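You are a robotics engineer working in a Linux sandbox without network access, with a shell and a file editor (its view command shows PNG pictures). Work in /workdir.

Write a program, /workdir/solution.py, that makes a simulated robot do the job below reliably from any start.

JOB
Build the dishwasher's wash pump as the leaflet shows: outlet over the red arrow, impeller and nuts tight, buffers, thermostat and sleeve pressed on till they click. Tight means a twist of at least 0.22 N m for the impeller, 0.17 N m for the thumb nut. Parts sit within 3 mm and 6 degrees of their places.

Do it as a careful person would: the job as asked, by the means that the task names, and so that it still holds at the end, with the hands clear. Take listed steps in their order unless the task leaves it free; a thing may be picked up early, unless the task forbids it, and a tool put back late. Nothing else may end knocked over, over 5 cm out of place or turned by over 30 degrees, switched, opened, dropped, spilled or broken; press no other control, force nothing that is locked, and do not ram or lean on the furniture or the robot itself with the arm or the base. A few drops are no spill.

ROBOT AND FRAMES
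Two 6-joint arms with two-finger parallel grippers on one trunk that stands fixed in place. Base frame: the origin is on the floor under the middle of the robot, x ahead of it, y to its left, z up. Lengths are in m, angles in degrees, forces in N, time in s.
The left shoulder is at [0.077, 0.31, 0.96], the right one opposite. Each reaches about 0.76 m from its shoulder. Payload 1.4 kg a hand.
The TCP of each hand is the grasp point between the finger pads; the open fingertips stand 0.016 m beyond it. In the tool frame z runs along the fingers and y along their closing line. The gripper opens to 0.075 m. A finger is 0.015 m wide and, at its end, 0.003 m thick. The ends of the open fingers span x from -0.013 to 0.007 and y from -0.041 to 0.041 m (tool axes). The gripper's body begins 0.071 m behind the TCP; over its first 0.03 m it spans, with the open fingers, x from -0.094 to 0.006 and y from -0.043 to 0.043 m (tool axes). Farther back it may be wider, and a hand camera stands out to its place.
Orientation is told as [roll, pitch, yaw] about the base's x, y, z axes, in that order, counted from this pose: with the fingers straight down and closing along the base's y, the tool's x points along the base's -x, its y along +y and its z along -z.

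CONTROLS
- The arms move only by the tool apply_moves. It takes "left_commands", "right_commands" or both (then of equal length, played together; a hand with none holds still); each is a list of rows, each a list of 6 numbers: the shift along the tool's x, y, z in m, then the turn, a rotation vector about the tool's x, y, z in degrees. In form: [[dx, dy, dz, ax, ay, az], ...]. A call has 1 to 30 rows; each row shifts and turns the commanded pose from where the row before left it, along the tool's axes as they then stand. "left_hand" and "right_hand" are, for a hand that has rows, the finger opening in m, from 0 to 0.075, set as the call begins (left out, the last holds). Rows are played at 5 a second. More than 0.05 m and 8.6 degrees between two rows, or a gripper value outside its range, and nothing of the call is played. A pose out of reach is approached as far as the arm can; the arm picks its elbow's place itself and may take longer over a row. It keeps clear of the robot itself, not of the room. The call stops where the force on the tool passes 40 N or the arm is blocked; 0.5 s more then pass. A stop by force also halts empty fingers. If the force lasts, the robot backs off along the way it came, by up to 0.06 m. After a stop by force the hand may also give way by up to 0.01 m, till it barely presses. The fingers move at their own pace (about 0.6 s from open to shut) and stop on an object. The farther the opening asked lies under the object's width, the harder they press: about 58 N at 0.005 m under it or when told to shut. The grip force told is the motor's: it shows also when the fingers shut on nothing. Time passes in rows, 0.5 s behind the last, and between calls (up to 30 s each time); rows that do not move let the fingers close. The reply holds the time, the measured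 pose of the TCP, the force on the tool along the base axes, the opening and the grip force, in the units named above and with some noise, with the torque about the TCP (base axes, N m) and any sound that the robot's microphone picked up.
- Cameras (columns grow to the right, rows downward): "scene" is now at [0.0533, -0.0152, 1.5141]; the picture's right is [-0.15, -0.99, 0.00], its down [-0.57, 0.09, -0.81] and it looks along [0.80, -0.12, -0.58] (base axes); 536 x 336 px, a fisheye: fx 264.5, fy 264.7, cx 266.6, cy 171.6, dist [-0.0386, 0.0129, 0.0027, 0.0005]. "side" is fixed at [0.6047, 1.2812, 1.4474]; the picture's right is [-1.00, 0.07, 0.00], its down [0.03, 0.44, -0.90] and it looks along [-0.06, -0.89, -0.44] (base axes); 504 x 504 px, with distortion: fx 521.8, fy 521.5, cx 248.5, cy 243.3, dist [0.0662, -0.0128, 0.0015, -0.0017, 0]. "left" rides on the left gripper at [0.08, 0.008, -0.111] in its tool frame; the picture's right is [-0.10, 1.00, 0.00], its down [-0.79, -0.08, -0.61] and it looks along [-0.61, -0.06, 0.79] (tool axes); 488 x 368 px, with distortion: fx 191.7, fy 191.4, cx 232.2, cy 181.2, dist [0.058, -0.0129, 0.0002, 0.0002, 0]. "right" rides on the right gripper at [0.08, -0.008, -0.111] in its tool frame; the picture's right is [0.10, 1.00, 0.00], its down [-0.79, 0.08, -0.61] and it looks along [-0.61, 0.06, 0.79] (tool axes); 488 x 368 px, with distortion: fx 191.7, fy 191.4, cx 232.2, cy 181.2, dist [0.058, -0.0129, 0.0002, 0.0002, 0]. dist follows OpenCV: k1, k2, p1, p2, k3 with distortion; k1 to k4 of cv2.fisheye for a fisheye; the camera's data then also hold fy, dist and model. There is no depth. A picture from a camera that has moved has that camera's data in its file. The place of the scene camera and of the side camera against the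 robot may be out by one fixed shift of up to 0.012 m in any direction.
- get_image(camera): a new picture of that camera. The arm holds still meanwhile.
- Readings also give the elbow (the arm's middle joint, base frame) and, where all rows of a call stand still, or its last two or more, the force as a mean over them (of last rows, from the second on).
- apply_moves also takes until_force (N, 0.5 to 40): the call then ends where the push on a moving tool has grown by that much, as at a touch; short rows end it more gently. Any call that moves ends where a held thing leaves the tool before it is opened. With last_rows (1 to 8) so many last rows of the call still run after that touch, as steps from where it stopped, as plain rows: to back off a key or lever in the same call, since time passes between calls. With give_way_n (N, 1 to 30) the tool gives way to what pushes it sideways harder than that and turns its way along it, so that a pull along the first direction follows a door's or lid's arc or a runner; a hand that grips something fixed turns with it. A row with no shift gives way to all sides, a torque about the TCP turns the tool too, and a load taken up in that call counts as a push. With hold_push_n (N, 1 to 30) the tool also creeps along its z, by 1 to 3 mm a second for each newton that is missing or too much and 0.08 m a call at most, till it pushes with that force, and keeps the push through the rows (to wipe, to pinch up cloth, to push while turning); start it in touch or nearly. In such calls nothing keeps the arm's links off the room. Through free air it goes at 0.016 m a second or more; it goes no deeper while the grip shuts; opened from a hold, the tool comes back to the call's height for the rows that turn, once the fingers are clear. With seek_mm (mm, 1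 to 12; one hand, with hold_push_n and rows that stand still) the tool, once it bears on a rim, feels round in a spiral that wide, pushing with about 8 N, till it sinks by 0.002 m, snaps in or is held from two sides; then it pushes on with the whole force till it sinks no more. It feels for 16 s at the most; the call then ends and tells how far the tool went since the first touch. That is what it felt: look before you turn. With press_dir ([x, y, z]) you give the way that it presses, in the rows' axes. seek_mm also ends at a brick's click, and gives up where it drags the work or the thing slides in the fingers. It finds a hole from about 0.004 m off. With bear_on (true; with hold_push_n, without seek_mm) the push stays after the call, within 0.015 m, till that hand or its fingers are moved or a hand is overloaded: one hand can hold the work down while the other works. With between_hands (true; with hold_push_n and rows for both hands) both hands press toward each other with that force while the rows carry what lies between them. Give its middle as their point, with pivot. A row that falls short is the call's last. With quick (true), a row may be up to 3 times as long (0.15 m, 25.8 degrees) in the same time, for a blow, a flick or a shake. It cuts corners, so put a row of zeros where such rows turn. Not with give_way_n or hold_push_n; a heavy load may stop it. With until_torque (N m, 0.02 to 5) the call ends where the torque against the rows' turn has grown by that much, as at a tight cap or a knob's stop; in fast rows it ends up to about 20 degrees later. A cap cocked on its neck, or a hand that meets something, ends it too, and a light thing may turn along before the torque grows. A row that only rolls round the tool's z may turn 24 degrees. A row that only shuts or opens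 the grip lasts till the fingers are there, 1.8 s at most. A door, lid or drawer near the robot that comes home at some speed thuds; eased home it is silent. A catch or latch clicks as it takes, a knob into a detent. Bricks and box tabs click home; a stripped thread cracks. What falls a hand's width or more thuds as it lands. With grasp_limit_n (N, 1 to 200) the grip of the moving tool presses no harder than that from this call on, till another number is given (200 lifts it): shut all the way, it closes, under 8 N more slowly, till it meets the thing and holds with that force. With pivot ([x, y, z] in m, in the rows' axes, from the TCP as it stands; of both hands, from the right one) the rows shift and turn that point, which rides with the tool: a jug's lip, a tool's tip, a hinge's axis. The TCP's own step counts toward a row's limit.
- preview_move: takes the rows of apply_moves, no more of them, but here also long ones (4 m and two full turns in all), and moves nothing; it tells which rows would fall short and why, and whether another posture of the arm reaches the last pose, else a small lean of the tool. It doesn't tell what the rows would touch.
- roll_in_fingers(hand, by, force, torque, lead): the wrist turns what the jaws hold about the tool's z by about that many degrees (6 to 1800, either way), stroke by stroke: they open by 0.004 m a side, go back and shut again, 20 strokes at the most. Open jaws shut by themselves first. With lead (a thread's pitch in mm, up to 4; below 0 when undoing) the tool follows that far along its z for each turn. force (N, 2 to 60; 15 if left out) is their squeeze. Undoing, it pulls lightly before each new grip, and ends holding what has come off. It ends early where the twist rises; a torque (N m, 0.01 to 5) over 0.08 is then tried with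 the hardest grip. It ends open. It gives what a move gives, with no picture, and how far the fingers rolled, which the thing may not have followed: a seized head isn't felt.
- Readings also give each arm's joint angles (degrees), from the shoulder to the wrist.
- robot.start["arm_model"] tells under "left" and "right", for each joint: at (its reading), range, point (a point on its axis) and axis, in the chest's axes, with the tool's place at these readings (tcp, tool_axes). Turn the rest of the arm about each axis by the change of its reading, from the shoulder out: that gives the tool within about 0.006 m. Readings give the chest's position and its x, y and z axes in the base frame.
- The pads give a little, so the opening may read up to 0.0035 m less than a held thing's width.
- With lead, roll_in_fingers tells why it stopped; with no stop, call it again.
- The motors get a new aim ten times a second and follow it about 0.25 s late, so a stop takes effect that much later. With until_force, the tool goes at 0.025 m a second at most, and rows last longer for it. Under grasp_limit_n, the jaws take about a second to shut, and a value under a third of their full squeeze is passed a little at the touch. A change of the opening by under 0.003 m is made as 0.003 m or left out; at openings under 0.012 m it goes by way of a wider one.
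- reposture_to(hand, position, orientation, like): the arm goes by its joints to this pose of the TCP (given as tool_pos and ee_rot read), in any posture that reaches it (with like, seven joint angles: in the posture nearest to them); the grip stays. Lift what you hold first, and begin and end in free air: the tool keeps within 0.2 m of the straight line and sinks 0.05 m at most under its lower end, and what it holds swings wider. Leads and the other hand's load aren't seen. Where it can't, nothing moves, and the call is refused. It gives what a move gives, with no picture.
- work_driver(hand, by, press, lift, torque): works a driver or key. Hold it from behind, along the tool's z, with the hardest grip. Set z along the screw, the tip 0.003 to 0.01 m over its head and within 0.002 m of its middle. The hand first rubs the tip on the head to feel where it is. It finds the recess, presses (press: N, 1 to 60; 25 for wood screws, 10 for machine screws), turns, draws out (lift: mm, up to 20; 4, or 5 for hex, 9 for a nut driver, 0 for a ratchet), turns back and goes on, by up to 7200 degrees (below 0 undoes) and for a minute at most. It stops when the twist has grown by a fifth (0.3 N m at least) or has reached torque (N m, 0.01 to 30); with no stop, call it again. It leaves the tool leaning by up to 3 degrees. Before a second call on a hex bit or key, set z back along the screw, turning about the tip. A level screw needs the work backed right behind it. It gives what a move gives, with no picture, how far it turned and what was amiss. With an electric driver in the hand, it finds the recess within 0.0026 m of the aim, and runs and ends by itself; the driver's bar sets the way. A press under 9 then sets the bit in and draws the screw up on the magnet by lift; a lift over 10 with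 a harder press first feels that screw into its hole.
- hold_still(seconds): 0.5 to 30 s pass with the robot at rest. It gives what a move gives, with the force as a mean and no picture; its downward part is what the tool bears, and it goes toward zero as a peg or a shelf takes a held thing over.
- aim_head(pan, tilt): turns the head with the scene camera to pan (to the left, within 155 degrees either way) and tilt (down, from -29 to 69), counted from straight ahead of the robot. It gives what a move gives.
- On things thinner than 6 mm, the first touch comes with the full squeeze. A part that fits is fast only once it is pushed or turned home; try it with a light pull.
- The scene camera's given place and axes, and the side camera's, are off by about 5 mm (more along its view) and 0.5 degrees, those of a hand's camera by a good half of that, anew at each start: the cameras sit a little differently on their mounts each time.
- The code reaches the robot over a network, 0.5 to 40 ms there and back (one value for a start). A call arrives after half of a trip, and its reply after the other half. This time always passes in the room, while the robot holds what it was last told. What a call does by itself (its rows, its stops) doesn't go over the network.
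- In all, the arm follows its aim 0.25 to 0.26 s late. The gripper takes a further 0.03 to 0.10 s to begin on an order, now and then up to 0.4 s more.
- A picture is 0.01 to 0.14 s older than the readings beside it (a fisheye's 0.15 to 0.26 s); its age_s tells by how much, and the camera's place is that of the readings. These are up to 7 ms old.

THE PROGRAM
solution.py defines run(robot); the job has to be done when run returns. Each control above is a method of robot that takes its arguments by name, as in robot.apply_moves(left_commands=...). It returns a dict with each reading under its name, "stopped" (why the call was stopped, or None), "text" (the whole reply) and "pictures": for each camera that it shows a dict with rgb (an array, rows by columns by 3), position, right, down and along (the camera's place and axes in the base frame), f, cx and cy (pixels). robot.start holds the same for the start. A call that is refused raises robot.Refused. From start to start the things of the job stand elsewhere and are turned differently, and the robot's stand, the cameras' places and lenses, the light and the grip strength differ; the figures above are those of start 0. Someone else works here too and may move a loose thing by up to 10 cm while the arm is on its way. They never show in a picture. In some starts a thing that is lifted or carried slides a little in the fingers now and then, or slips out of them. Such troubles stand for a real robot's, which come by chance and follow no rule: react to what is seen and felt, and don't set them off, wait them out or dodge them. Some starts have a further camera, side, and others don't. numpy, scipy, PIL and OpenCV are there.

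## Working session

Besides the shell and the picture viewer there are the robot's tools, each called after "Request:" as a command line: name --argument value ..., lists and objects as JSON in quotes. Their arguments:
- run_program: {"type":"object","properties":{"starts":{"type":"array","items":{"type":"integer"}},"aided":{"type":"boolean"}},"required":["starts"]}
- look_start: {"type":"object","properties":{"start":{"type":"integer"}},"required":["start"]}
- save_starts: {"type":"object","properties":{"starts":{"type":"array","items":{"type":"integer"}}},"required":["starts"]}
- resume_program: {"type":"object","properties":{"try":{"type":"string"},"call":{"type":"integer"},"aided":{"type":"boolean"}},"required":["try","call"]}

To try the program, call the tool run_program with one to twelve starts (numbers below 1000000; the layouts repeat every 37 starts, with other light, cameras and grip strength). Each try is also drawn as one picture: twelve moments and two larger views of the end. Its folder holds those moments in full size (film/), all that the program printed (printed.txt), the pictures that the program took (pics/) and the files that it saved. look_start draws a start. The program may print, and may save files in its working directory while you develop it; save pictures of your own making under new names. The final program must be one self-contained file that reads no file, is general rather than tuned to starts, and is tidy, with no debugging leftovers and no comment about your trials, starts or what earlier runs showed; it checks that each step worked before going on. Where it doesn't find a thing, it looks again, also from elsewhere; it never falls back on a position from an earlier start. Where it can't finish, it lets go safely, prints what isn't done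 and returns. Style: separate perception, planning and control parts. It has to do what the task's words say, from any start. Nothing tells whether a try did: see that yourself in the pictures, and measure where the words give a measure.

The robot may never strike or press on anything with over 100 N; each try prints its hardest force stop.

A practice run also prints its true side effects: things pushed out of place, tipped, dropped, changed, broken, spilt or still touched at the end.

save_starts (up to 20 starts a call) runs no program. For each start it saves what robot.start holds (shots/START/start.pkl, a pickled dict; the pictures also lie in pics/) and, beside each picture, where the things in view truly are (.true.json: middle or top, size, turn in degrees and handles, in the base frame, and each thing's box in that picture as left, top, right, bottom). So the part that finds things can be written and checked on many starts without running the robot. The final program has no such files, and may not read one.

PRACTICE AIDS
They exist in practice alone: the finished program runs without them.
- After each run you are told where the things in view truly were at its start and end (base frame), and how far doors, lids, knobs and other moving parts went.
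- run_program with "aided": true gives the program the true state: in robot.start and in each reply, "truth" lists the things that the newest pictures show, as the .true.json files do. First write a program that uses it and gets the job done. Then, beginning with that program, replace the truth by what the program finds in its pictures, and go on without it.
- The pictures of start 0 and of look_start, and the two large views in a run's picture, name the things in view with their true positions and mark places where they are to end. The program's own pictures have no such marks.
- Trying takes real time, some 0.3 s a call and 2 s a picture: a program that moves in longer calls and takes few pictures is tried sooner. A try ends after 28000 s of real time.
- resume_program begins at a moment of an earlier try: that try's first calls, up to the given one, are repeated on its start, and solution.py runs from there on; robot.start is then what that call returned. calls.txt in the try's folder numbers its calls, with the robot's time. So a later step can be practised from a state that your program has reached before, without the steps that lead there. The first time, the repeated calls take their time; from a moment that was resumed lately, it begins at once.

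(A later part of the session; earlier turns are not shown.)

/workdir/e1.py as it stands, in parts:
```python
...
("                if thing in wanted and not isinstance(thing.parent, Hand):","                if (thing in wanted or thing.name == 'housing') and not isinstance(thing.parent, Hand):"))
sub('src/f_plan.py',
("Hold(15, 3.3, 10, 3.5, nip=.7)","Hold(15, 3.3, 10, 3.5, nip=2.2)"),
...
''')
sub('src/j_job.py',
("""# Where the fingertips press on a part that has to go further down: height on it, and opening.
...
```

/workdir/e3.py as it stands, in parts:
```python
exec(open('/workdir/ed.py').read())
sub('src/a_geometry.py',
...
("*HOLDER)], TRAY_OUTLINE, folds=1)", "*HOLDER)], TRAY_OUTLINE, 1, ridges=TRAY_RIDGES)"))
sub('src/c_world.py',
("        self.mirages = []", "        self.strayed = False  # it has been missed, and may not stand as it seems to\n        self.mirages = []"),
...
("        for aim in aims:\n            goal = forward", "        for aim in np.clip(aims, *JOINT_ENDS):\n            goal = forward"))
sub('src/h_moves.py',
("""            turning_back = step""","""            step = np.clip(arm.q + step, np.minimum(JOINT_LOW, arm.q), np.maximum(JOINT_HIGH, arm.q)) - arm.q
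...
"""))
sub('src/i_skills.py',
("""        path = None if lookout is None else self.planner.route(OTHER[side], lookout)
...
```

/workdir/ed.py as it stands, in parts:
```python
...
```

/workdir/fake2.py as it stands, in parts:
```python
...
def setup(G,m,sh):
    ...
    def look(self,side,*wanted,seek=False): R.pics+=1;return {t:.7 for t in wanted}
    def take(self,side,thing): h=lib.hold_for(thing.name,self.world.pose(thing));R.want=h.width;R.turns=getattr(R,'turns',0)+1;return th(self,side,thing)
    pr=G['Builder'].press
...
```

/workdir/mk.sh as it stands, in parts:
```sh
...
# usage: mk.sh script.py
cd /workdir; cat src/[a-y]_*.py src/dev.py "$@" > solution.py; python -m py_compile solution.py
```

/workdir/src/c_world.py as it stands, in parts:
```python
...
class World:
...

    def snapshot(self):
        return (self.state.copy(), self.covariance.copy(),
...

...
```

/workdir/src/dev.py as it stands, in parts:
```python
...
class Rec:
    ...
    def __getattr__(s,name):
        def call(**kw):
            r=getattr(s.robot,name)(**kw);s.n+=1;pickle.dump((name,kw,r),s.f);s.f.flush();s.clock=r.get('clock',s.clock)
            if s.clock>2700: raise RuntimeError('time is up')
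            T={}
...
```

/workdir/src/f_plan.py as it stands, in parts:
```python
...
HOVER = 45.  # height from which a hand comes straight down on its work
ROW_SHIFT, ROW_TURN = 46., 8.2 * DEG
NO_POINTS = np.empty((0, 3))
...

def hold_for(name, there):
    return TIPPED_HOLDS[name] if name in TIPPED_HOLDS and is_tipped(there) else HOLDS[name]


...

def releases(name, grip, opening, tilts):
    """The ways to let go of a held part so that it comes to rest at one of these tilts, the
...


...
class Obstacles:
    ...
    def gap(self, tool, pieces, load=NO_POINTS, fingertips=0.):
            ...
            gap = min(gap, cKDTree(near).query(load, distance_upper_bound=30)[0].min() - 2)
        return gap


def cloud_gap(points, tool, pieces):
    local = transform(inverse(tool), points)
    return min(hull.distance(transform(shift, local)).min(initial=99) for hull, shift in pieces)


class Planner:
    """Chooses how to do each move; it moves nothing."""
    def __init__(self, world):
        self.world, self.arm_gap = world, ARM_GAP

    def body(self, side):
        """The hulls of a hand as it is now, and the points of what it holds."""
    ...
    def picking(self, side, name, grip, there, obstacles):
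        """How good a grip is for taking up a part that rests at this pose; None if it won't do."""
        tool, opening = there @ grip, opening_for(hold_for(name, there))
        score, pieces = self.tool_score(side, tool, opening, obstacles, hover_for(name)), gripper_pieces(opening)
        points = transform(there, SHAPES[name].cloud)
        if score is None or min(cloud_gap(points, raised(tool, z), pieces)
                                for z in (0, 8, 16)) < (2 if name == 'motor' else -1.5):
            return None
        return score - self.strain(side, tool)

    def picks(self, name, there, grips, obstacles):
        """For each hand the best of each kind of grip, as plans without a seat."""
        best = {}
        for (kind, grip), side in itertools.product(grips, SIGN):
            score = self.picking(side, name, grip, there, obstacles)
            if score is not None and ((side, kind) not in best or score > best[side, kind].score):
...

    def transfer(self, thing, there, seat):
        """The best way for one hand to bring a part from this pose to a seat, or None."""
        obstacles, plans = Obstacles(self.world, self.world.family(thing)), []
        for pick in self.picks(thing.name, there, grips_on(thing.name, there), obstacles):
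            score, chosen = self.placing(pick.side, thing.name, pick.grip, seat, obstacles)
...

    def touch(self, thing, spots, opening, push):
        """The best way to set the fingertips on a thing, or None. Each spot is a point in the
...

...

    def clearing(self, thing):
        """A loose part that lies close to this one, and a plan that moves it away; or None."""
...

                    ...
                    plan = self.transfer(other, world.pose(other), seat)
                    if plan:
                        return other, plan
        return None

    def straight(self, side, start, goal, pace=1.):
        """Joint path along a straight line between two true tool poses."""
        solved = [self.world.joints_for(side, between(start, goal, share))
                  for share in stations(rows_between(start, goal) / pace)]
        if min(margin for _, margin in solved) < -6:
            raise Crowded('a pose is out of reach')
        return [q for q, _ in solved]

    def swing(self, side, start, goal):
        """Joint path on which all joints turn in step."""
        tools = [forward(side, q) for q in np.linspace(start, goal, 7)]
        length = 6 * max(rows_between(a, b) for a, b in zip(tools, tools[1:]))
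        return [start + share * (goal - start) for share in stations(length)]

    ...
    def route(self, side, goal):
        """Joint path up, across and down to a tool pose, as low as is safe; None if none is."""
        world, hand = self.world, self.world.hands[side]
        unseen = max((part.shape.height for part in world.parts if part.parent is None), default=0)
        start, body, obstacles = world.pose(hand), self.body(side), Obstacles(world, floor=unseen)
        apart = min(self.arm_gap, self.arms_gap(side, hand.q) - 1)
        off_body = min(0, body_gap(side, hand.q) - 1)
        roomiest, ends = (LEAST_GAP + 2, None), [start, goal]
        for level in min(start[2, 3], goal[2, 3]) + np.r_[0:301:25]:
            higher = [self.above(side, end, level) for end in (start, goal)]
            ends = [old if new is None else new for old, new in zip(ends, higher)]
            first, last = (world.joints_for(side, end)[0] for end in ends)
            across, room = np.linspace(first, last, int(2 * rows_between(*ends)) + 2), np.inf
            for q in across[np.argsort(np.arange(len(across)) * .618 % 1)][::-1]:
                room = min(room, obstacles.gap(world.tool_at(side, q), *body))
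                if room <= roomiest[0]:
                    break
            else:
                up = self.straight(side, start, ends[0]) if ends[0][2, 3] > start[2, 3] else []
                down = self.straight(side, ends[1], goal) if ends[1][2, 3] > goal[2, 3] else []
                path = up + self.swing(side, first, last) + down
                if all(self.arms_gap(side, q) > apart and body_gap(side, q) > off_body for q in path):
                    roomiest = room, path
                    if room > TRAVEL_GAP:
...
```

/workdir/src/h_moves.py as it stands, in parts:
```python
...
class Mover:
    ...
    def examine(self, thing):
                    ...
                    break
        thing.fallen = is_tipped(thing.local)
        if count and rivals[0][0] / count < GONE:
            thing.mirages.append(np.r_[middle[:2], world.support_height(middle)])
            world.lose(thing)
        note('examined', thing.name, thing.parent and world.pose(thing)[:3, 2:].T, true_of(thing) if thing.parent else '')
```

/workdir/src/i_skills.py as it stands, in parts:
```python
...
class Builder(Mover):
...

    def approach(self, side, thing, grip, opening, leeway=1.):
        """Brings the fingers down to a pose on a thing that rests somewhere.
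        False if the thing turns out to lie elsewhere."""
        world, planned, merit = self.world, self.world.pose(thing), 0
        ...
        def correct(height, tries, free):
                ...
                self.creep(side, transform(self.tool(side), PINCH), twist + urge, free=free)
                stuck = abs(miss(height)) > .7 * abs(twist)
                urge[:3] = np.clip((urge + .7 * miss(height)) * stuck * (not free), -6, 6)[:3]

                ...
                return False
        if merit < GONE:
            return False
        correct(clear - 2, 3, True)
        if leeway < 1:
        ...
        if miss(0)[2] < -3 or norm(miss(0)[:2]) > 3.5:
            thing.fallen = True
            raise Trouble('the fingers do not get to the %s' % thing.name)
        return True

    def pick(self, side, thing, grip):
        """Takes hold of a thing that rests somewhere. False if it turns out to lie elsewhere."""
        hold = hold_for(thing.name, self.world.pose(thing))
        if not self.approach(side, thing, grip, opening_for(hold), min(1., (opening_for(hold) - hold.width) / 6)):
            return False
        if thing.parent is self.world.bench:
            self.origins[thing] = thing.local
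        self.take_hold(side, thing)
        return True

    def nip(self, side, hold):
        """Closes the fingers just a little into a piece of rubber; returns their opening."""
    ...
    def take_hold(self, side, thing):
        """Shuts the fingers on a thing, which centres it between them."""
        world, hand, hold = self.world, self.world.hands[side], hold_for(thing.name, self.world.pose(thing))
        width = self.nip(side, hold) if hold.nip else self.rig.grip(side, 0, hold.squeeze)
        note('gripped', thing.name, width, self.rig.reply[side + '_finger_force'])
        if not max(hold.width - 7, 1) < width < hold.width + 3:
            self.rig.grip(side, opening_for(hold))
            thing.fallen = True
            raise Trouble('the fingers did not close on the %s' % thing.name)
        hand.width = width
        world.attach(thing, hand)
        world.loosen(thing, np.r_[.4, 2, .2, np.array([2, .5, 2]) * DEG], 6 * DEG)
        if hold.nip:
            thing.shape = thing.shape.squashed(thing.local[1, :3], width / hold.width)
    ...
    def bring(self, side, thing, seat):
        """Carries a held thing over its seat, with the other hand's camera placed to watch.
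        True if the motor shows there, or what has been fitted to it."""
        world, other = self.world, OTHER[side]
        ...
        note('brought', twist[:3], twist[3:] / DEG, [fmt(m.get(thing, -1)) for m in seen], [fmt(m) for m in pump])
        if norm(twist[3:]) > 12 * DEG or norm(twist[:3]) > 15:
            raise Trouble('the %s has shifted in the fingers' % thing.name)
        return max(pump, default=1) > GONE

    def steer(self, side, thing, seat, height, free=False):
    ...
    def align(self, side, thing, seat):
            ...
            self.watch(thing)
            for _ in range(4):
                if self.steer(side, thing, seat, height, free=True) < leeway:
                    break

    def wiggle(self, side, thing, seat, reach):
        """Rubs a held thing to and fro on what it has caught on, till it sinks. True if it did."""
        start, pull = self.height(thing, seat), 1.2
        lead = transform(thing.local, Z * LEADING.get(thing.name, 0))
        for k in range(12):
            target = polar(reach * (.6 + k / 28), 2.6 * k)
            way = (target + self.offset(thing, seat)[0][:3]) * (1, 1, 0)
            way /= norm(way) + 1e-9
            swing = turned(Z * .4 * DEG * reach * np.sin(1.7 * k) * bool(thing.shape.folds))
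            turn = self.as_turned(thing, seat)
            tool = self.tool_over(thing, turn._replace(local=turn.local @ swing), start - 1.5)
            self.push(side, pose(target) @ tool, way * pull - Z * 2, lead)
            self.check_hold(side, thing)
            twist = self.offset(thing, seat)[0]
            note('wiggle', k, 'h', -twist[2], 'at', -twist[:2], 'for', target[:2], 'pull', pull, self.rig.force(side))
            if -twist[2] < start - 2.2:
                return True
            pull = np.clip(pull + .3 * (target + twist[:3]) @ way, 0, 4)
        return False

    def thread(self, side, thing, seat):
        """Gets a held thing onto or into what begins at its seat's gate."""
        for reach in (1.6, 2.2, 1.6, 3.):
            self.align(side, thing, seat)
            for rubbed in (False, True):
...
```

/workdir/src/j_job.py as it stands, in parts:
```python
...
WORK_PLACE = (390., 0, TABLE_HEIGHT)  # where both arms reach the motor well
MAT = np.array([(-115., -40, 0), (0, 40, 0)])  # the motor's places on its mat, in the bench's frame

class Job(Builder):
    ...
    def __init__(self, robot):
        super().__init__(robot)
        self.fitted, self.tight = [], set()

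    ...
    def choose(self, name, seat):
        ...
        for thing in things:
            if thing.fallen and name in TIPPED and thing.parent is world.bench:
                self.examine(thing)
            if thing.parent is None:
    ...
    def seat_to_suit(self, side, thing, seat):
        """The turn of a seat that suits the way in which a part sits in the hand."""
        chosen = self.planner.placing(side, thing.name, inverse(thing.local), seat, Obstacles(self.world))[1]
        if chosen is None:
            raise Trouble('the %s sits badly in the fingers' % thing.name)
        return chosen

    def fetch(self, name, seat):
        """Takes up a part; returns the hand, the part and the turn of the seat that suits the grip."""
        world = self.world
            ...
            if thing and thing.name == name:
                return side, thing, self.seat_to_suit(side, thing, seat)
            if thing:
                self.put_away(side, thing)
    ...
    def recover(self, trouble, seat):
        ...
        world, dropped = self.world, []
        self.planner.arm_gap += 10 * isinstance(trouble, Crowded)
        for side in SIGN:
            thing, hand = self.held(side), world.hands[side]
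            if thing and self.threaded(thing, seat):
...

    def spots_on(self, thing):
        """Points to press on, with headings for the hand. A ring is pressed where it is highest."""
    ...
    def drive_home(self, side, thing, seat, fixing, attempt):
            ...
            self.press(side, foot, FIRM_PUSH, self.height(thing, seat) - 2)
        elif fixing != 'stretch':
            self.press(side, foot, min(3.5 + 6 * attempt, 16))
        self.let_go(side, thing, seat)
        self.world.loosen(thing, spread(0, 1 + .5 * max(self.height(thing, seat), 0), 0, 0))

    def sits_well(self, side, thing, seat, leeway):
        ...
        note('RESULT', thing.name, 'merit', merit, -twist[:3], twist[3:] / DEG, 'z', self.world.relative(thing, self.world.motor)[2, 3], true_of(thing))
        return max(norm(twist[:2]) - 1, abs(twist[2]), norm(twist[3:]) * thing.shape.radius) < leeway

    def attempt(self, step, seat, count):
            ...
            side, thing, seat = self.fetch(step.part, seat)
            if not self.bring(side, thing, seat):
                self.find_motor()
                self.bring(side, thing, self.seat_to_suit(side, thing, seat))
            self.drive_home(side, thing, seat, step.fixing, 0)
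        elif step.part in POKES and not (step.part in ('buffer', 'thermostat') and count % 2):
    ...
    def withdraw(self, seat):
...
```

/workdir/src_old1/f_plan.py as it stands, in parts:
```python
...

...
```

```bash
cd /workdir; export OMP_NUM_THREADS=1 OPENBLAS_NUM_THREADS=1; cat > e4.py <<'E'
exec(open('/workdir/ed.py').read())
sub('src/f_plan.py',
('''def hold_for(name, there):
''','''def is_endwise(grip):
    """Do the fingers close along the part's axis?"""
    return abs(grip[2, 1]) > .7


def hold_for(name, there, grip):
    if is_endwise(grip):
        return Hold(SHAPES[name].height, 0, 15)
'''),
('''def releases(name''','''def rescue_grips(name, there):
    """Tool poses in the frame of a hemmed-in part that are good only for moving it elsewhere:
    higher than usual, leaning backward, or by the two ends of one that lies on its side."""
    for lean, higher in itertools.product(np.arange(-28, 43, 14) * DEG, (0, 2, 4)):
        if is_lying(there):
            middle = transform(there, SHAPES[name].middle) + Z * (higher - 5.2 + 5 * abs(np.sin(lean)))
            for way, beside in itertools.product((90 * DEG, -90 * DEG), (-3, 0, 3)):
                tips = pose(middle, hand_axes(bearing(there[:, 2]) + way, lean)) @ pose(X * beside)
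                yield (way, lean, higher), inverse(there) @ tips @ pose(-PINCH)
        elif not is_tipped(there) and (SHAPES[name].radius < 30 or not higher):
            for heading in HEADINGS:
                yield (lean, higher), raised(grip_on(name, heading, lean, HOLDS[name].aside), higher)


def releases(name'''),
('''        self.world, self.arm_gap = world, ARM_GAP
''','''        self.world, self.arm_gap = world, ARM_GAP
        self.failures = []  # tool poses in which a grip has not worked
'''),
('''        tool, opening = there @ grip, opening_for(hold_for(name, there))
        score, pieces = self.tool_score(side, tool, opening, obstacles, hover_for(name)), gripper_pieces(opening)
        points = transform(there, SHAPES[name].cloud)
        if score is None or min(cloud_gap(points, raised(tool, z), pieces)
                                for z in (0, 8, 16)) < (2 if name == 'motor' else -1.5):
            return None
        return score - self.strain(side, tool)

    def picks(self, name, there, grips, obstacles):
        """For each hand the best of each kind of grip, as plans without a seat."""
        best = {}
        for (kind, grip), side in itertools.product(grips, SIGN):
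''','''        tool, hold = there @ grip, hold_for(name, there, grip)
        score = self.tool_score(side, tool, opening_for(hold), obstacles, hover_for(name))
        if score is None or obstacles.closing_gap(tool, hold) < 1:
            return None
        points, pieces = transform(there, SHAPES[name].cloud), gripper_pieces(opening_for(hold))
        if min(cloud_gap(points, raised(tool, z), pieces) for z in (0, 8, 16)) < (2 if name == 'motor' else -1.5):
            return None
        failed = sum(norm((tool - other)[:3, 3]) < 25 and abs(tool[:3, 1] @ other[:3, 1]) > .94
                     for other in self.failures)
        return score - self.strain(side, tool) - 6 * failed

    def still_free(self, side, thing, grip):
        """Does a planned grip still do, now that it is better known where the thing rests?"""
        world, there = self.world, self.world.pose(thing)
        if self.margin(side, [there @ grip]) < 0:
            return False
        return thing.parent is not world.bench or Obstacles(world, world.family(thing)).closing_gap(
            there @ grip, hold_for(thing.name, there, grip)) > .2

    def picks(self, name, there, grips, obstacles, sides=SIGN):
        """For each hand the best of each kind of grip, as plans without a seat."""
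        best = {}
        for (kind, grip), side in itertools.product(grips, sides):
'''),
('''    def transfer(self, thing, there, seat):''','''    def transfer(self, thing, there, seat, sides=SIGN):'''),
('''grips_on(thing.name, there), obstacles):''','''grips_on(thing.name, there), obstacles, sides):'''),
('''        return gap


def cloud_gap''','''        return gap

    def closing_gap(self, tool, hold):
        """The least distance of the fingers from anything else while they close on a part."""
        return min(self.gap(raised(tool, 2), gripper_pieces(opening_for(hold, room)), fingertips=8.5)
                   for room in (0, 3, 6))


def cloud_gap'''),
('''    def clearing(self, thing):''','''    def rescue(self, thing):
        """The best way to move a part that no usual grip takes to a free place, or None."""
        name, there, obstacles = thing.name, self.world.pose(thing), Obstacles(self.world, [thing])
        release = grounded(name, pose(-transform(there, thing.shape.middle)) @ there)
        picks = self.picks(name, there, rescue_grips(name, there), obstacles)
        for pick in sorted(picks, key=lambda pick: (there @ pick.grip)[2, 3] / 2 - pick.score)[:6]:
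            seat = self.setting_down(pick.side, pick.grip, opening_for(hold_for(name, there, pick.grip)), release,
                                     self.places_near_arm(pick.side, thing, 5), obstacles)[1]
            if seat:
                return pick._replace(seat=seat)
        return None

    def clearing(self, thing):'''))
sub('src/h_moves.py',
("        thing.fallen = is_tipped(thing.local)\n        if count and rivals[0][0] / count < GONE:\n            thing.mirages.append(np.r_[middle[:2], world.support_height(middle)])\n            world.lose(thing)\n",
 "        thing.fallen, thing.strayed = is_tipped(thing.local), False\n        if count and rivals[0][0] / count < GONE:\n            world.disbelieve(thing)\n"))
sub('src/c_world.py',
("    def snapshot(self):",'''    def disbelieve(self, thing):
        """What was taken for a thing is something else, or is of no use where it lies."""
        middle = transform(self.pose(thing), thing.shape.middle)
        thing.mirages.append(np.r_[middle[:2], self.support_height(middle)])
        self.lose(thing)

    def snapshot(self):'''))
sub('src/i_skills.py',
('''    def approach(self, side, thing, grip, opening, leeway=1.):
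        """Brings the fingers down to a pose on a thing that rests somewhere.
        False if the thing turns out to lie elsewhere."""''','''    def approach(self, side, thing, grip, opening, leeway=1.):
        """Brings the fingers down to a pose on a thing that rests somewhere.
        False if the thing turns out to lie elsewhere, or so that the pose won't do."""'''),
("stuck = abs(miss(height)) > .7 * abs(twist)\n                urge[:3] = np.clip((urge + .7 * miss(height)) * stuck * (not free), -6, 6)[:3]",
 "stuck = (abs(miss(height)) > .7 * abs(twist)) * (not free)\n                urge[:3] = np.clip((urge + .7 * miss(height)) * stuck, -6, 6)[:3]\n                if not free and self.rig.force(side)[2] > 12:\n                    break"),
('''        if merit < GONE:
            return False
        correct(clear''','''        if merit < GONE or not self.planner.still_free(side, thing, grip):
            return False
        correct(clear'''),
('''            thing.fallen = True
            raise Trouble('the fingers do not get to the %s' % thing.name)
        return True
''','''            self.miss(side, thing, 'the fingers do not get to the %s')
        return True

    def miss(self, side, thing, message):
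        """A grip has not worked: the thing may lie otherwise than it seemed to, and another grip is due."""
        thing.fallen = True
        self.planner.failures.append(self.tool(side))
        raise Trouble(message % thing.name)
'''),
('''        hold = hold_for(thing.name, self.world.pose(thing))
        if not self.approach''','''        hold = hold_for(thing.name, self.world.pose(thing), grip)
        if not self.approach'''),
('''            self.origins[thing] = thing.local
        self.take_hold(side, thing)
''','''            self.origins[thing] = thing.local
        thing.unspin(self.world.relative(self.world.hands[side], thing.parent) @ inverse(grip))
        self.world.known = {}
        self.take_hold(side, thing)
'''),
('''        world, hand, hold = self.world, self.world.hands[side], hold_for(thing.name, self.world.pose(thing))
        width = self.nip(side, hold) if hold.nip else self.rig.grip(side, 0, hold.squeeze)
        note('gripped', thing.name, width, self.rig.reply[side + '_finger_force'])
        if not max(hold.width - 7, 1) < width < hold.width + 3:
            self.rig.grip(side, opening_for(hold))
            thing.fallen = True
            raise Trouble('the fingers did not close on the %s' % thing.name)
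        hand.width = width
        world.attach(thing, hand)
        world.loosen(thing, np.r_[.4, 2, .2, np.array([2, .5, 2]) * DEG], 6 * DEG)
''','''        world, hand = self.world, self.world.hands[side]
        grip = world.relative(hand, thing)
        hold = hold_for(thing.name, world.pose(thing), grip)
        try:
            width = self.nip(side, hold) if hold.nip else self.rig.grip(side, 0, hold.squeeze)
        except Trouble:
            if hand.opening < hold.width + 1.5:
                hand.width = max(hand.opening, hold.width - 4)
                world.put(thing, hand, inverse(grip), spread(2, 2, 3, 3))
            self.planner.failures.append(self.tool(side))
            raise
        note('gripped', thing.name, width, self.rig.reply[side + '_finger_force'])
        if not max(hold.width - 7, 1) < width < hold.width + 1.5:
            self.rig.grip(side, opening_for(hold))
            self.miss(side, thing, 'the fingers did not close on the %s')
        hand.width = width
        world.attach(thing, hand)
        world.loosen(thing, np.r_[.4, 2, .2, np.array([2, .5, 2]) * DEG], 6 * DEG)
        if is_endwise(grip):
            return
'''),
('''        """Carries a held thing over its seat, with the other hand's camera placed to watch.
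        True if the motor shows there, or what has been fitted to it."""''',
'''        """Carries a held thing over its seat, with the other hand's camera placed to watch.
        Tells whether the thing has got there, and whether the motor or what is on it shows."""'''),
('''        if norm(twist[3:]) > 12 * DEG or norm(twist[:3]) > 15:
            raise Trouble('the %s has shifted in the fingers' % thing.name)
        return max(pump, default=1) > GONE
''','''        return norm(twist[3:]) < 12 * DEG and norm(twist[:3]) < 15, max(pump, default=1) > GONE
'''),
('''        for _ in range(4):
            if (self.sink(side, thing, seat, 1.2, stride)''','''        for _ in range(3):
            if (self.sink(side, thing, seat, 1.2, stride)'''),
)
sub('src/j_job.py',
('''        for _ in range(4):
            seat = Seat(world.bench, pose(place, world.motor.local[:3, :3]))
            if norm(difference(seat.local, world.motor.local)[:2]) < 25:
                break
            try:
                plan = self.planner.transfer(world.motor, world.pose(world.motor), seat)
                if plan is None:
                    break
                if self.pick(plan.side, world.motor, plan.grip):
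                    self.drag(plan.side, transform(world.pose(world.bench), place))
                    self.leave_motor(plan.side, seat)
                else:
                    self.find_motor()
            except Trouble as trouble:
                note('TROUBLE', trouble)
                for side in SIGN:
                    self.leave_motor(side, seat)
                self.find_motor()

    def leave_motor(self, side, seat):
        motor = self.world.motor
        if self.held(side) is motor:
            self.let_go(side, motor, seat)
            self.world.constrain(motor, seat.base, seat.local, [2, 3, 4], spread(0, .05, .02, 0)[2:5])
            self.world.loosen(motor, spread(2, 0, 0, 3))
        self.rise(side)
        self.look(side, motor)
''','''        first, seen = world.motor.local, True
        for _ in range(7):
            try:
                if not seen:
                    self.leave_motor()
                    self.find_motor()
                way, turn = (place - world.motor.local[:3, 3]) * (1, 1, 0), spin_between(first, world.motor.local)
                note('motor at', world.place(world.motor), turn / DEG)
                sides = [side for side, sign in SIGN.items() if sign * turn < 10 * DEG]  # each hand turns it its way
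                seat = Seat(world.bench, pose(way / np.ceil(norm(way) / DRAG)) @ world.motor.local)
                plan = norm(way) > 25 and self.planner.transfer(world.motor, world.pose(world.motor), seat, sides)
                if not plan:
                    return
                seen = self.pick(plan.side, world.motor, plan.grip)
                if seen:
                    self.drag(plan.side, transform(world.pose(world.bench), seat.local[:3, 3]))
                    self.leave_motor()
                    seen = self.look(plan.side, world.motor).get(world.motor, 0) > SEEN
            except Trouble as trouble:
                note('TROUBLE', trouble)
                seen = False
        self.leave_motor()
        self.find_motor()

    def leave_motor(self):
        """Lets go of the motor if a hand holds it, and takes the hands up."""
        world, motor = self.world, self.world.motor
        for side in SIGN:
            if self.held(side) is motor:
                self.let_go(side, motor, Seat(world.bench, pose()))
                world.constrain(motor, world.bench, pose(), [2, 3, 4], spread(0, .05, .02, 0)[2:5])
                world.loosen(motor, spread(2, 0, 0, 5))
            self.rise(side)
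'''),
("MAT = np", "DRAG = 70.  # the longest way that the motor is drawn without a look at it\nMAT = np"),
('''            if thing.fallen and name in TIPPED and thing.parent is world.bench:
''','''            if thing.parent is world.bench and (thing.fallen and name in TIPPED or thing.strayed and thing.shape.radius < 30):
'''),
('''            if plan:
                return thing, plan
        for move in filter(None, map(planner.clearing, things)):
            return move
        if things:
            raise Trouble('no hand can bring the %s to its place' % name)
''','''            if plan:
                return thing, plan
        for thing in things:
            if thing not in self.hemmed_in:
                self.hemmed_in.add(thing)
                thing.strayed = True
                raise Trouble('no hand can bring the %s to its place' % name)
        for move in filter(None, map(planner.clearing, things)):
            return move
        for thing, plan in zip(things, map(planner.rescue, things)):
            if plan:
                return thing, plan
        if things:
            for thing in things:
                world.disbelieve(thing)
            raise Trouble('no hand can take up the %s' % name)
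'''),
("self.fitted, self.tight = [], set()", "self.fitted, self.tight, self.hemmed_in = [], set(), set()"),
('''        chosen = self.planner.placing(side, thing.name, inverse(thing.local), seat, Obstacles(self.world))[1]
        if chosen is None:
            raise Trouble('the %s sits badly in the fingers' % thing.name)
        return chosen
''','''        chosen = self.planner.placing(side, thing.name, inverse(thing.local), seat, Obstacles(self.world))[1]
        tool = raised(self.tool_over(thing, seat, seat.drop), 2.5)
        if chosen is None and (self.planner.margin(side, [tool]) < 1 or Obstacles(self.world).gap(
                tool, gripper_pieces(opening_for(HOLDS[thing.name], 4))) < .5):
            raise Trouble('the %s sits badly in the fingers' % thing.name)
        return chosen or seat
'''),
("return side, thing, self.seat_to_suit(side, thing, seat)\n        raise Trouble('the %s could not","return side, thing, self.seat_to_suit(side, thing, plan.seat)\n        raise Trouble('the %s could not"),
('''        self.planner.arm_gap += 10 * isinstance(trouble, Crowded)
        for side in SIGN:
''','''        if isinstance(trouble, Crowded):
            self.planner.arm_gap = min(self.planner.arm_gap + 10, ARM_GAP + 20)
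            for side in [side for side in SIGN if not self.held(side)]:
                with contextlib.suppress(Trouble):
                    self.rise(side)
                    self.park(side)
        for side in SIGN:
'''),
('''        elif fixing != 'stretch':
            self.press(side, foot, min(3.5 + 6 * attempt, 16))
''','''        elif fixing != 'stretch':
            stuck = 3.7 < self.height(thing, seat) < 9
            self.press(side, foot, min(3.5 + 6 * attempt + 12 * stuck, 16))
'''),
('''        return max(norm(twist[:2]) - 1, abs(twist[2]), norm(twist[3:]) * thing.shape.radius) < leeway
''','''        height, rocking = -twist[2], norm(twist[3:]) * thing.shape.radius
        return max(norm(twist[:2]) - 1, height, -height - 3, rocking + min(height, 0)) < leeway
'''),
('''            if not self.bring(side, thing, seat):
                self.find_motor()
                self.bring(side, thing, self.seat_to_suit(side, thing, seat))
            self.drive_home(side, thing, seat, step.fixing, 0)
''','''            self.drive_home(side, thing, self.deliver(side, thing, seat), step.fixing, 0)
'''),
('''    def spots_on(self, thing):''','''    def deliver(self, side, thing, seat):
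        """Brings a held part over its seat; returns the turn of the seat that it is over."""
        for count in range(3):
            arrived, motor_shows = self.bring(side, thing, seat)
            if not motor_shows and not count:
                self.find_motor()
            elif arrived:
                return seat
            seat = self.seat_to_suit(side, thing, seat)
        raise Trouble('the %s does not get over its place' % thing.name)

    def spots_on(self, thing):'''),
)
E
python e4.py; sed -i 's/lib.hold_for(thing.name,self.world.pose(thing))/lib.hold_for(thing.name,self.world.pose(thing),self.world.relative(self.world.hands[side],thing))/' fake2.py; time python fake2.py x9.py "(420,20)"; W=150; grep -E "STEP|TROUBLE|FAILED|Error|File|END|motor at|plan" tmp/b/start999/notes.txt | cut -c1-140
```

```text
736.1999999999978 245
   0    0.0 motor at [420.  20. 740.] 0.00
   9   13.9 motor at [376.9   -6.93 740.  ] -0.14
   9   13.9 STEP 0 buffer 1.79 2.12
   9   13.9 plan buffer right 15.37 motor lean 8.00
  31   48.5 STEP 1 buffer 4.24 4.57
  31   48.5 plan buffer right 18.52 motor lean 15.00
  52   77.8 STEP 2 capacitor 5.89 6.22
  52   77.8 plan capacitor right 19.15 motor lean 15.00
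  73  106.3 STEP 3 slinger 7.97 8.30
  73  106.3 plan slinger left 19.16 motor lean 15.00
 104  147.8 STEP 4 seal plate 10.24 10.57
 104  147.8 plan seal plate left 19.08 motor lean 15.00
 131  179.7 STEP 5 seal seat 12.48 12.81
 131  179.7 plan seal seat left 17.47 motor lean 15.00
 156  211.8 STEP 6 spring seal 14.30 14.62
 156  211.8 plan spring seal left 18.97 motor lean 15.00
 179  243.1 STEP 7 impeller 16.12 16.45
 179  243.1 plan impeller left 20.19 motor lean 15.00
 208  285.8 STEP 8 gasket 19.07 19.40
 208  285.8 plan gasket left 16.55 seal plate lean 15.00
 224  305.8 STEP 9 heater tube 21.94 22.27
 224  305.8 plan heater tube left 19.52 seal plate lean 15.00
 251  340.9 STEP 10 guide ring 24.25 24.58
 251  340.9 plan guide ring left 16.33 heater tube lean 15.00
 274  368.0 STEP 11 housing 26.07 26.40
 274  368.0 plan housing right 19.24 motor lean 15.00
 300  405.8 STEP 12 nut 28.27 28.60
 300  405.8 plan nut right 18.17 motor lean 15.00
 329  448.1 STEP 13 nut 31.76 32.09
 329  448.1 plan nut right 18.84 motor lean 15.00
 359  492.5 STEP 14 nut 35.32 35.64
 359  492.5 plan nut right 19.98 motor lean 15.00
 388  536.0 STEP 15 nut 38.14 38.46
 409  568.7 STEP 16 nut 41.88 42.21
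 430  604.2 STEP 17 thermostat 47.20 47.52
 430  604.2 plan thermostat right 11.66 housing lean 70.00
 463  651.7 STEP 18 sleeve 50.96 51.28
 463  651.7 plan sleeve right 17.99 housing lean 15.00
 502  698.8 STEP 19 clamp ring 54.11 54.43
 502  698.8 plan clamp ring right 17.84 sleeve lean 15.00
 528  736.2 END 56.06 56.38
real	0m56.475s
user	0m56.305s
sys	0m0.124s
```

```bash
cd /workdir; export OMP_NUM_THREADS=1 OPENBLAS_NUM_THREADS=1; ls runs/017_start59 runs/017_start59/film | head -40; python - <<'E'
from lib import *
for t in truth(22):
    if 'nut' in t['name'] or 'tray' in t['name']: print(t)
fulls([('017_start59',[683,685,703,709,712,717])],f=1.0,n=3,dots=False)
E
```

```text
runs/017_start59:
calls.txt
film
film.png
log.pkl
looks.pkl
notes.txt
pics
printed.txt
solution.py

runs/017_start59/film:
00_0s.png
01_241s.png
02_840s.png
03_1383s.png
04_1607s.png
05_1839s.png
06_2032s.png
07_2144s.png
08_2251s.png
09_2392s.png
10_2508s.png
11_2709s.png
{'name': 'thumb nut', 'centre': [0.395, -0.1, 0.751], 'size': [0.025, 0.025, 0.014], 'yaw': -90.0, 'tilt': 0, 'foot_top_z': [0.744, 0.758], 'box': [119, 140, 133, 152]}
{'name': 'thumb nut', 'centre': [0.395, -0.16, 0.751], 'size': [0.025, 0.025, 0.014], 'yaw': -90.0, 'tilt': 0, 'foot_top_z': [0.744, 0.758], 'box': [90, 142, 105, 154]}
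{'name': 'thumb nut', 'centre': [0.355, -0.152, 0.753], 'size': [0.025, 0.025, 0.014], 'yaw': -91.0, 'tilt': 7, 'foot_top_z': [0.744, 0.762], 'box': [80, 124, 97, 138]}
```

View /workdir/v/a.png

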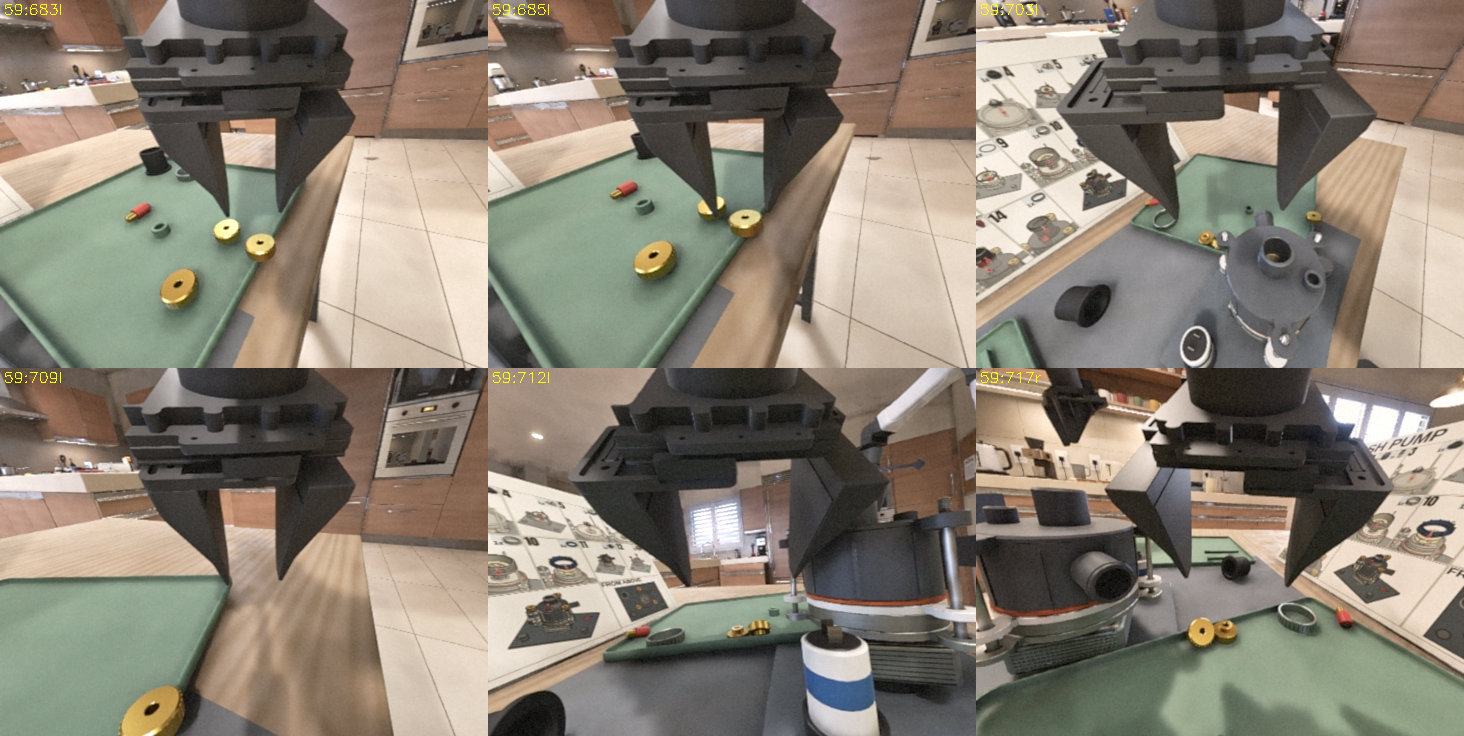

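```bash
cd /workdir; export OMP_NUM_THREADS=1 OPENBLAS_NUM_THREADS=1; cat > e5.py <<'E'
exec(open('/workdir/ed.py').read())
cut('src/j_job.py',"        first, seen = world.motor.local, True","    def leave_motor(self):",'''        first, seen = world.motor.local, True
        for _ in range(7):
            try:
                if not seen:
                    self.leave_motor()
                    self.find_motor()
                note('motor at', world.place(world.motor), spin_between(first, world.motor.local) / DEG)
                plan = self.planner.drawing(place, spin_between(first, world.motor.local))
                if plan is None:
                    return
                seen = self.pick(plan.side, world.motor, plan.grip)
                if seen:
                    self.drag(plan.side, transform(world.pose(world.bench), plan.seat.local[:3, 3]))
                    self.leave_motor()
                    seen = self.look(plan.side, world.motor).get(world.motor, 0) > SEEN
            except Trouble as trouble:
                note('TROUBLE', trouble)
                seen = False
        self.leave_motor()
        self.find_motor()

''')
sub('src/j_job.py',("DRAG = 70.  # the longest way that the motor is drawn without a look at it\n",""))
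sub('src/f_plan.py',("ROW_SHIFT, ROW_TURN = ","DRAG = 70.  # the longest way that the motor is drawn without a look at it\nROW_SHIFT, ROW_TURN = "),
("    def touch(self, thing,",'''    def drawing(self, place, turn):
        """The next pull of the motor toward a place on the bench; None if none is needed or will do.
        Each hand tends to turn it its own way, so a turn that it has taken calls for the other."""
        motor = self.world.motor
        way = (place - motor.local[:3, 3]) * (1, 1, 0)
        for most in (10 * DEG, 20 * DEG) if norm(way) > 25 else ():
            seat = Seat(self.world.bench, pose(way / np.ceil(norm(way) / DRAG)) @ motor.local)
            plan = self.transfer(motor, self.world.pose(motor), seat, [s for s in SIGN if SIGN[s] * turn < most])
            if plan:
                return plan
        return None

    def touch(self, thing,'''))
sub('src/dev.py',("if s.clock>2700: raise","if s.clock>2600 or time.time()-s.t>6200: raise"))
E
python e5.py; cat > x11.py <<'E'

def run(robot):
    robot=Rec(robot);job=Job(robot);w=DEV['world']=job.world;rig=job.rig
    try:
        job.set_up();note('motor now',w.place(w.motor))
        nut=min([t for t in w.parts if t.name=='nut' and t.parent],key=lambda t:abs(w.tray_margin(w.place(t))))
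        note('nut',w.place(nut),w.tray_margin(w.place(nut)))
        if abs(w.tray_margin(w.place(nut)))>8:
            th=[t for t in w.parts if t.name=='thermostat'][0]
            job.examine(th);plan=job.planner.rescue(th);note('rescue',plan.side,plan.score,tilt_of(-w.pose(th)@plan.grip)/DEG)
            note(job.pick(plan.side,th,plan.grip));job.lift(plan.side,35);job.look(plan.side,th);job.put_down(plan.side,th,plan.seat)
            job.examine(th);note('now',job.planner.transfer(th,w.pose(th),Seat(w.motor,pose((*SOCKET,122.5)),9,9,0,0,34)) is not None)
            return
        for k in range(3):
            plan=job.planner.transfer(nut,w.pose(nut),job.seat_for(STEPS[12]));side=plan.side;other=OTHER[side]
            note('plan',side,tilt_of(-plan.grip)/DEG)
            if job.pick(side,nut,plan.grip): break
            job.rise(side)
        start=job.tool(side)
        job.lift(side,35);note('lifted',job.tool(side)[2,3]-start[2,3],rig.force(side));job.slide(side,start,free=False)
        best=None;ob=Obstacles(w,w.trays)
        for p in np.concatenate([w.place(nut)+ring(r,0,12) for r in (50,80,110,140)]):
            if w.tray_margin(p)<14: continue
            p[2]=w.support_height(p)
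            for h,l in itertools.product(HEADINGS[::2],LEANS[::2]):
                tool=pose(p,hand_axes(h,l))@pose(-TOE)
                sc=job.planner.tool_score(other,raised(tool,1),0,ob,HOVER,30)
                if sc is None: continue
                g=job.planner.arms_gap(other,w.joints_for(other,tool)[0])
                if g<30: continue
                sc=sc-job.planner.strain(other,tool)-norm(p-w.place(nut))/15
                if best is None or sc>best[0]: best=sc,tool
        note('hold',best[1][:3,3],tilt_of(-best[1])/DEG)
        job.go(other,raised(best[1],30),0);job.slide(other,raised(best[1],1),.5,free=False)
        for f in (5,12,20,28): job.push(other,raised(best[1],-1),-Z*f,TOE);note('hold',f,rig.force(other),difference(job.tool(other),best[1])[:3])
        for f in (4,8,11,14,17,20,23):
            for tilt in (0,):
                job.push(side,raised(start,2),Z*f,PINCH);d=difference(job.tool(side),start)
                note('pull',f,rig.force(side),d[:3],d[3:]/DEG,w.hands[side].opening,rig.force(other),difference(job.tool(other),best[1])[:3])
            rig.picture(side)
            if d[2]>25: break
        rig.ease(side);rig.picture(side);rig.picture(other);rig.ease(other);job.lift(other,40);job.lift(side,30);rig.picture(side)
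    except Exception: note(traceback.format_exc())
    note('END',time.time()-robot.t,time.process_time())
E
./mk.sh x11.py
```

```text
(no output)
```

Request:
run_program --starts '[22,57]'

```text
start 22: the program ran to its end; ended at 127 s after 101 calls; force stops 0; side effects: wp tray b is still touched; picture: runs/019_start22/film.png
truly, at the start (base frame, m): wash motor middle [0.523, 0.108, 0.804], turned -91.0 degrees; slinger ring middle [0.355, 0.584, 0.745], turned 17.0 degrees; seal plate middle [0.598, 0.465, 0.751], turned -90.0 degrees; seal seat middle [0.395, 0.45, 0.75], turned -90.0 degrees; spring seal middle [0.373, 0.398, 0.751], turned -99.0 degrees; housing gasket middle [0.608, 0.338, 0.754], turned -90.0 degrees; heater tube middle [0.473, 0.48, 0.758], turned -90.0 degrees; guide ring middle [0.488, 0.375, 0.754], turned -90.0 degrees; pump housing middle [0.598, -0.128, 0.781], turned -90.0 degrees; clamp ring middle [0.538, -0.255, 0.75], turned -90.0 degrees; motor capacitor middle [0.468, -0.082, 0.774], turned -90.0 degrees; impeller middle [0.408, 0.33, 0.752], turned -90.0 degrees; thumb nut middle [0.395, -0.1, 0.751], turned -90.0 degrees; thumb nut middle [0.395, -0.16, 0.751], turned -90.0 degrees; thumb nut middle [0.355, -0.152, 0.753], turned -91.0 degrees; thermostat middle [0.52, -0.149, 0.751], turned -179.0 degrees
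truly, at the end (base frame, m): wash motor middle [0.409, 0.082, 0.804], turned -82.0 degrees; slinger ring middle [0.355, 0.584, 0.745], turned 17.0 degrees; seal plate middle [0.598, 0.465, 0.751], turned -90.0 degrees; seal seat middle [0.395, 0.45, 0.75], turned -90.0 degrees; spring seal middle [0.373, 0.398, 0.751], turned -99.0 degrees; housing gasket middle [0.608, 0.338, 0.754], turned -90.0 degrees; heater tube middle [0.473, 0.48, 0.758], turned -90.0 degrees; guide ring middle [0.488, 0.375, 0.754], turned -90.0 degrees; pump housing middle [0.596, -0.128, 0.787], turned -91.0 degrees; clamp ring middle [0.535, -0.253, 0.752], turned -91.0 degrees; motor capacitor middle [0.467, -0.08, 0.782], turned -91.0 degrees; impeller middle [0.408, 0.33, 0.752], turned -90.0 degrees; thumb nut middle [0.394, -0.096, 0.758], turned -91.0 degrees; thumb nut middle [0.393, -0.156, 0.756], turned -91.0 degrees; thumb nut middle [0.353, -0.148, 0.759], turned -91.0 degrees; thermostat middle [0.541, -0.148, 0.756], turned 128.0 degrees

start 57: the program ran to its end; ended at 163 s after 126 calls; force stops 0; side effects: none; picture: runs/019_start57/film.png
truly, at the start (base frame, m): wash motor middle [0.574, 0.056, 0.804], turned -92.0 degrees; slinger ring middle [0.445, 0.45, 0.748], turned -90.0 degrees; seal plate middle [0.648, 0.415, 0.751], turned -90.0 degrees; seal seat middle [0.414, 0.524, 0.746], turned 110.0 degrees; spring seal middle [0.445, 0.348, 0.751], turned -90.0 degrees; housing gasket middle [0.658, 0.288, 0.754], turned -90.0 degrees; heater tube middle [0.523, 0.43, 0.758], turned -90.0 degrees; guide ring middle [0.538, 0.325, 0.754], turned -90.0 degrees; pump housing middle [0.648, -0.178, 0.781], turned -90.0 degrees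; clamp ring middle [0.588, -0.305, 0.75], turned -90.0 degrees; motor capacitor middle [0.518, -0.132, 0.774], turned -90.0 degrees; impeller middle [0.458, 0.28, 0.752], turned -90.0 degrees; thumb nut middle [0.445, -0.15, 0.751], turned -90.0 degrees; thumb nut middle [0.445, -0.21, 0.751], turned -90.0 degrees; thumb nut middle [0.39, -0.243, 0.747], turned -119.0 degrees; thermostat middle [0.502, -0.197, 0.751], turned 140.0 degrees
truly, at the end (base frame, m): wash motor middle [0.46, 0.028, 0.804], turned -84.0 degrees; slinger ring middle [0.445, 0.45, 0.748], turned -90.0 degrees; seal plate middle [0.648, 0.415, 0.751], turned -90.0 degrees; seal seat middle [0.414, 0.524, 0.746], turned 110.0 degrees; spring seal middle [0.445, 0.348, 0.751], turned -90.0 degrees; housing gasket middle [0.658, 0.288, 0.754], turned -90.0 degrees; heater tube middle [0.523, 0.43, 0.758], turned -90.0 degrees; guide ring middle [0.538, 0.325, 0.754], turned -90.0 degrees; pump housing middle [0.648, -0.178, 0.781], turned -90.0 degrees; clamp ring middle [0.588, -0.305, 0.75], turned -90.0 degrees; motor capacitor middle [0.518, -0.132, 0.774], turned -90.0 degrees; impeller middle [0.458, 0.28, 0.752], turned -90.0 degrees; thumb nut middle [0.445, -0.15, 0.751], turned -90.0 degrees; thumb nut middle [0.445, -0.21, 0.751], turned -90.0 degrees; thumb nut middle [0.39, -0.243, 0.747], turned -119.0 degrees; thermostat middle [0.444, -0.279, 0.751], turned -176.0 degrees
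```

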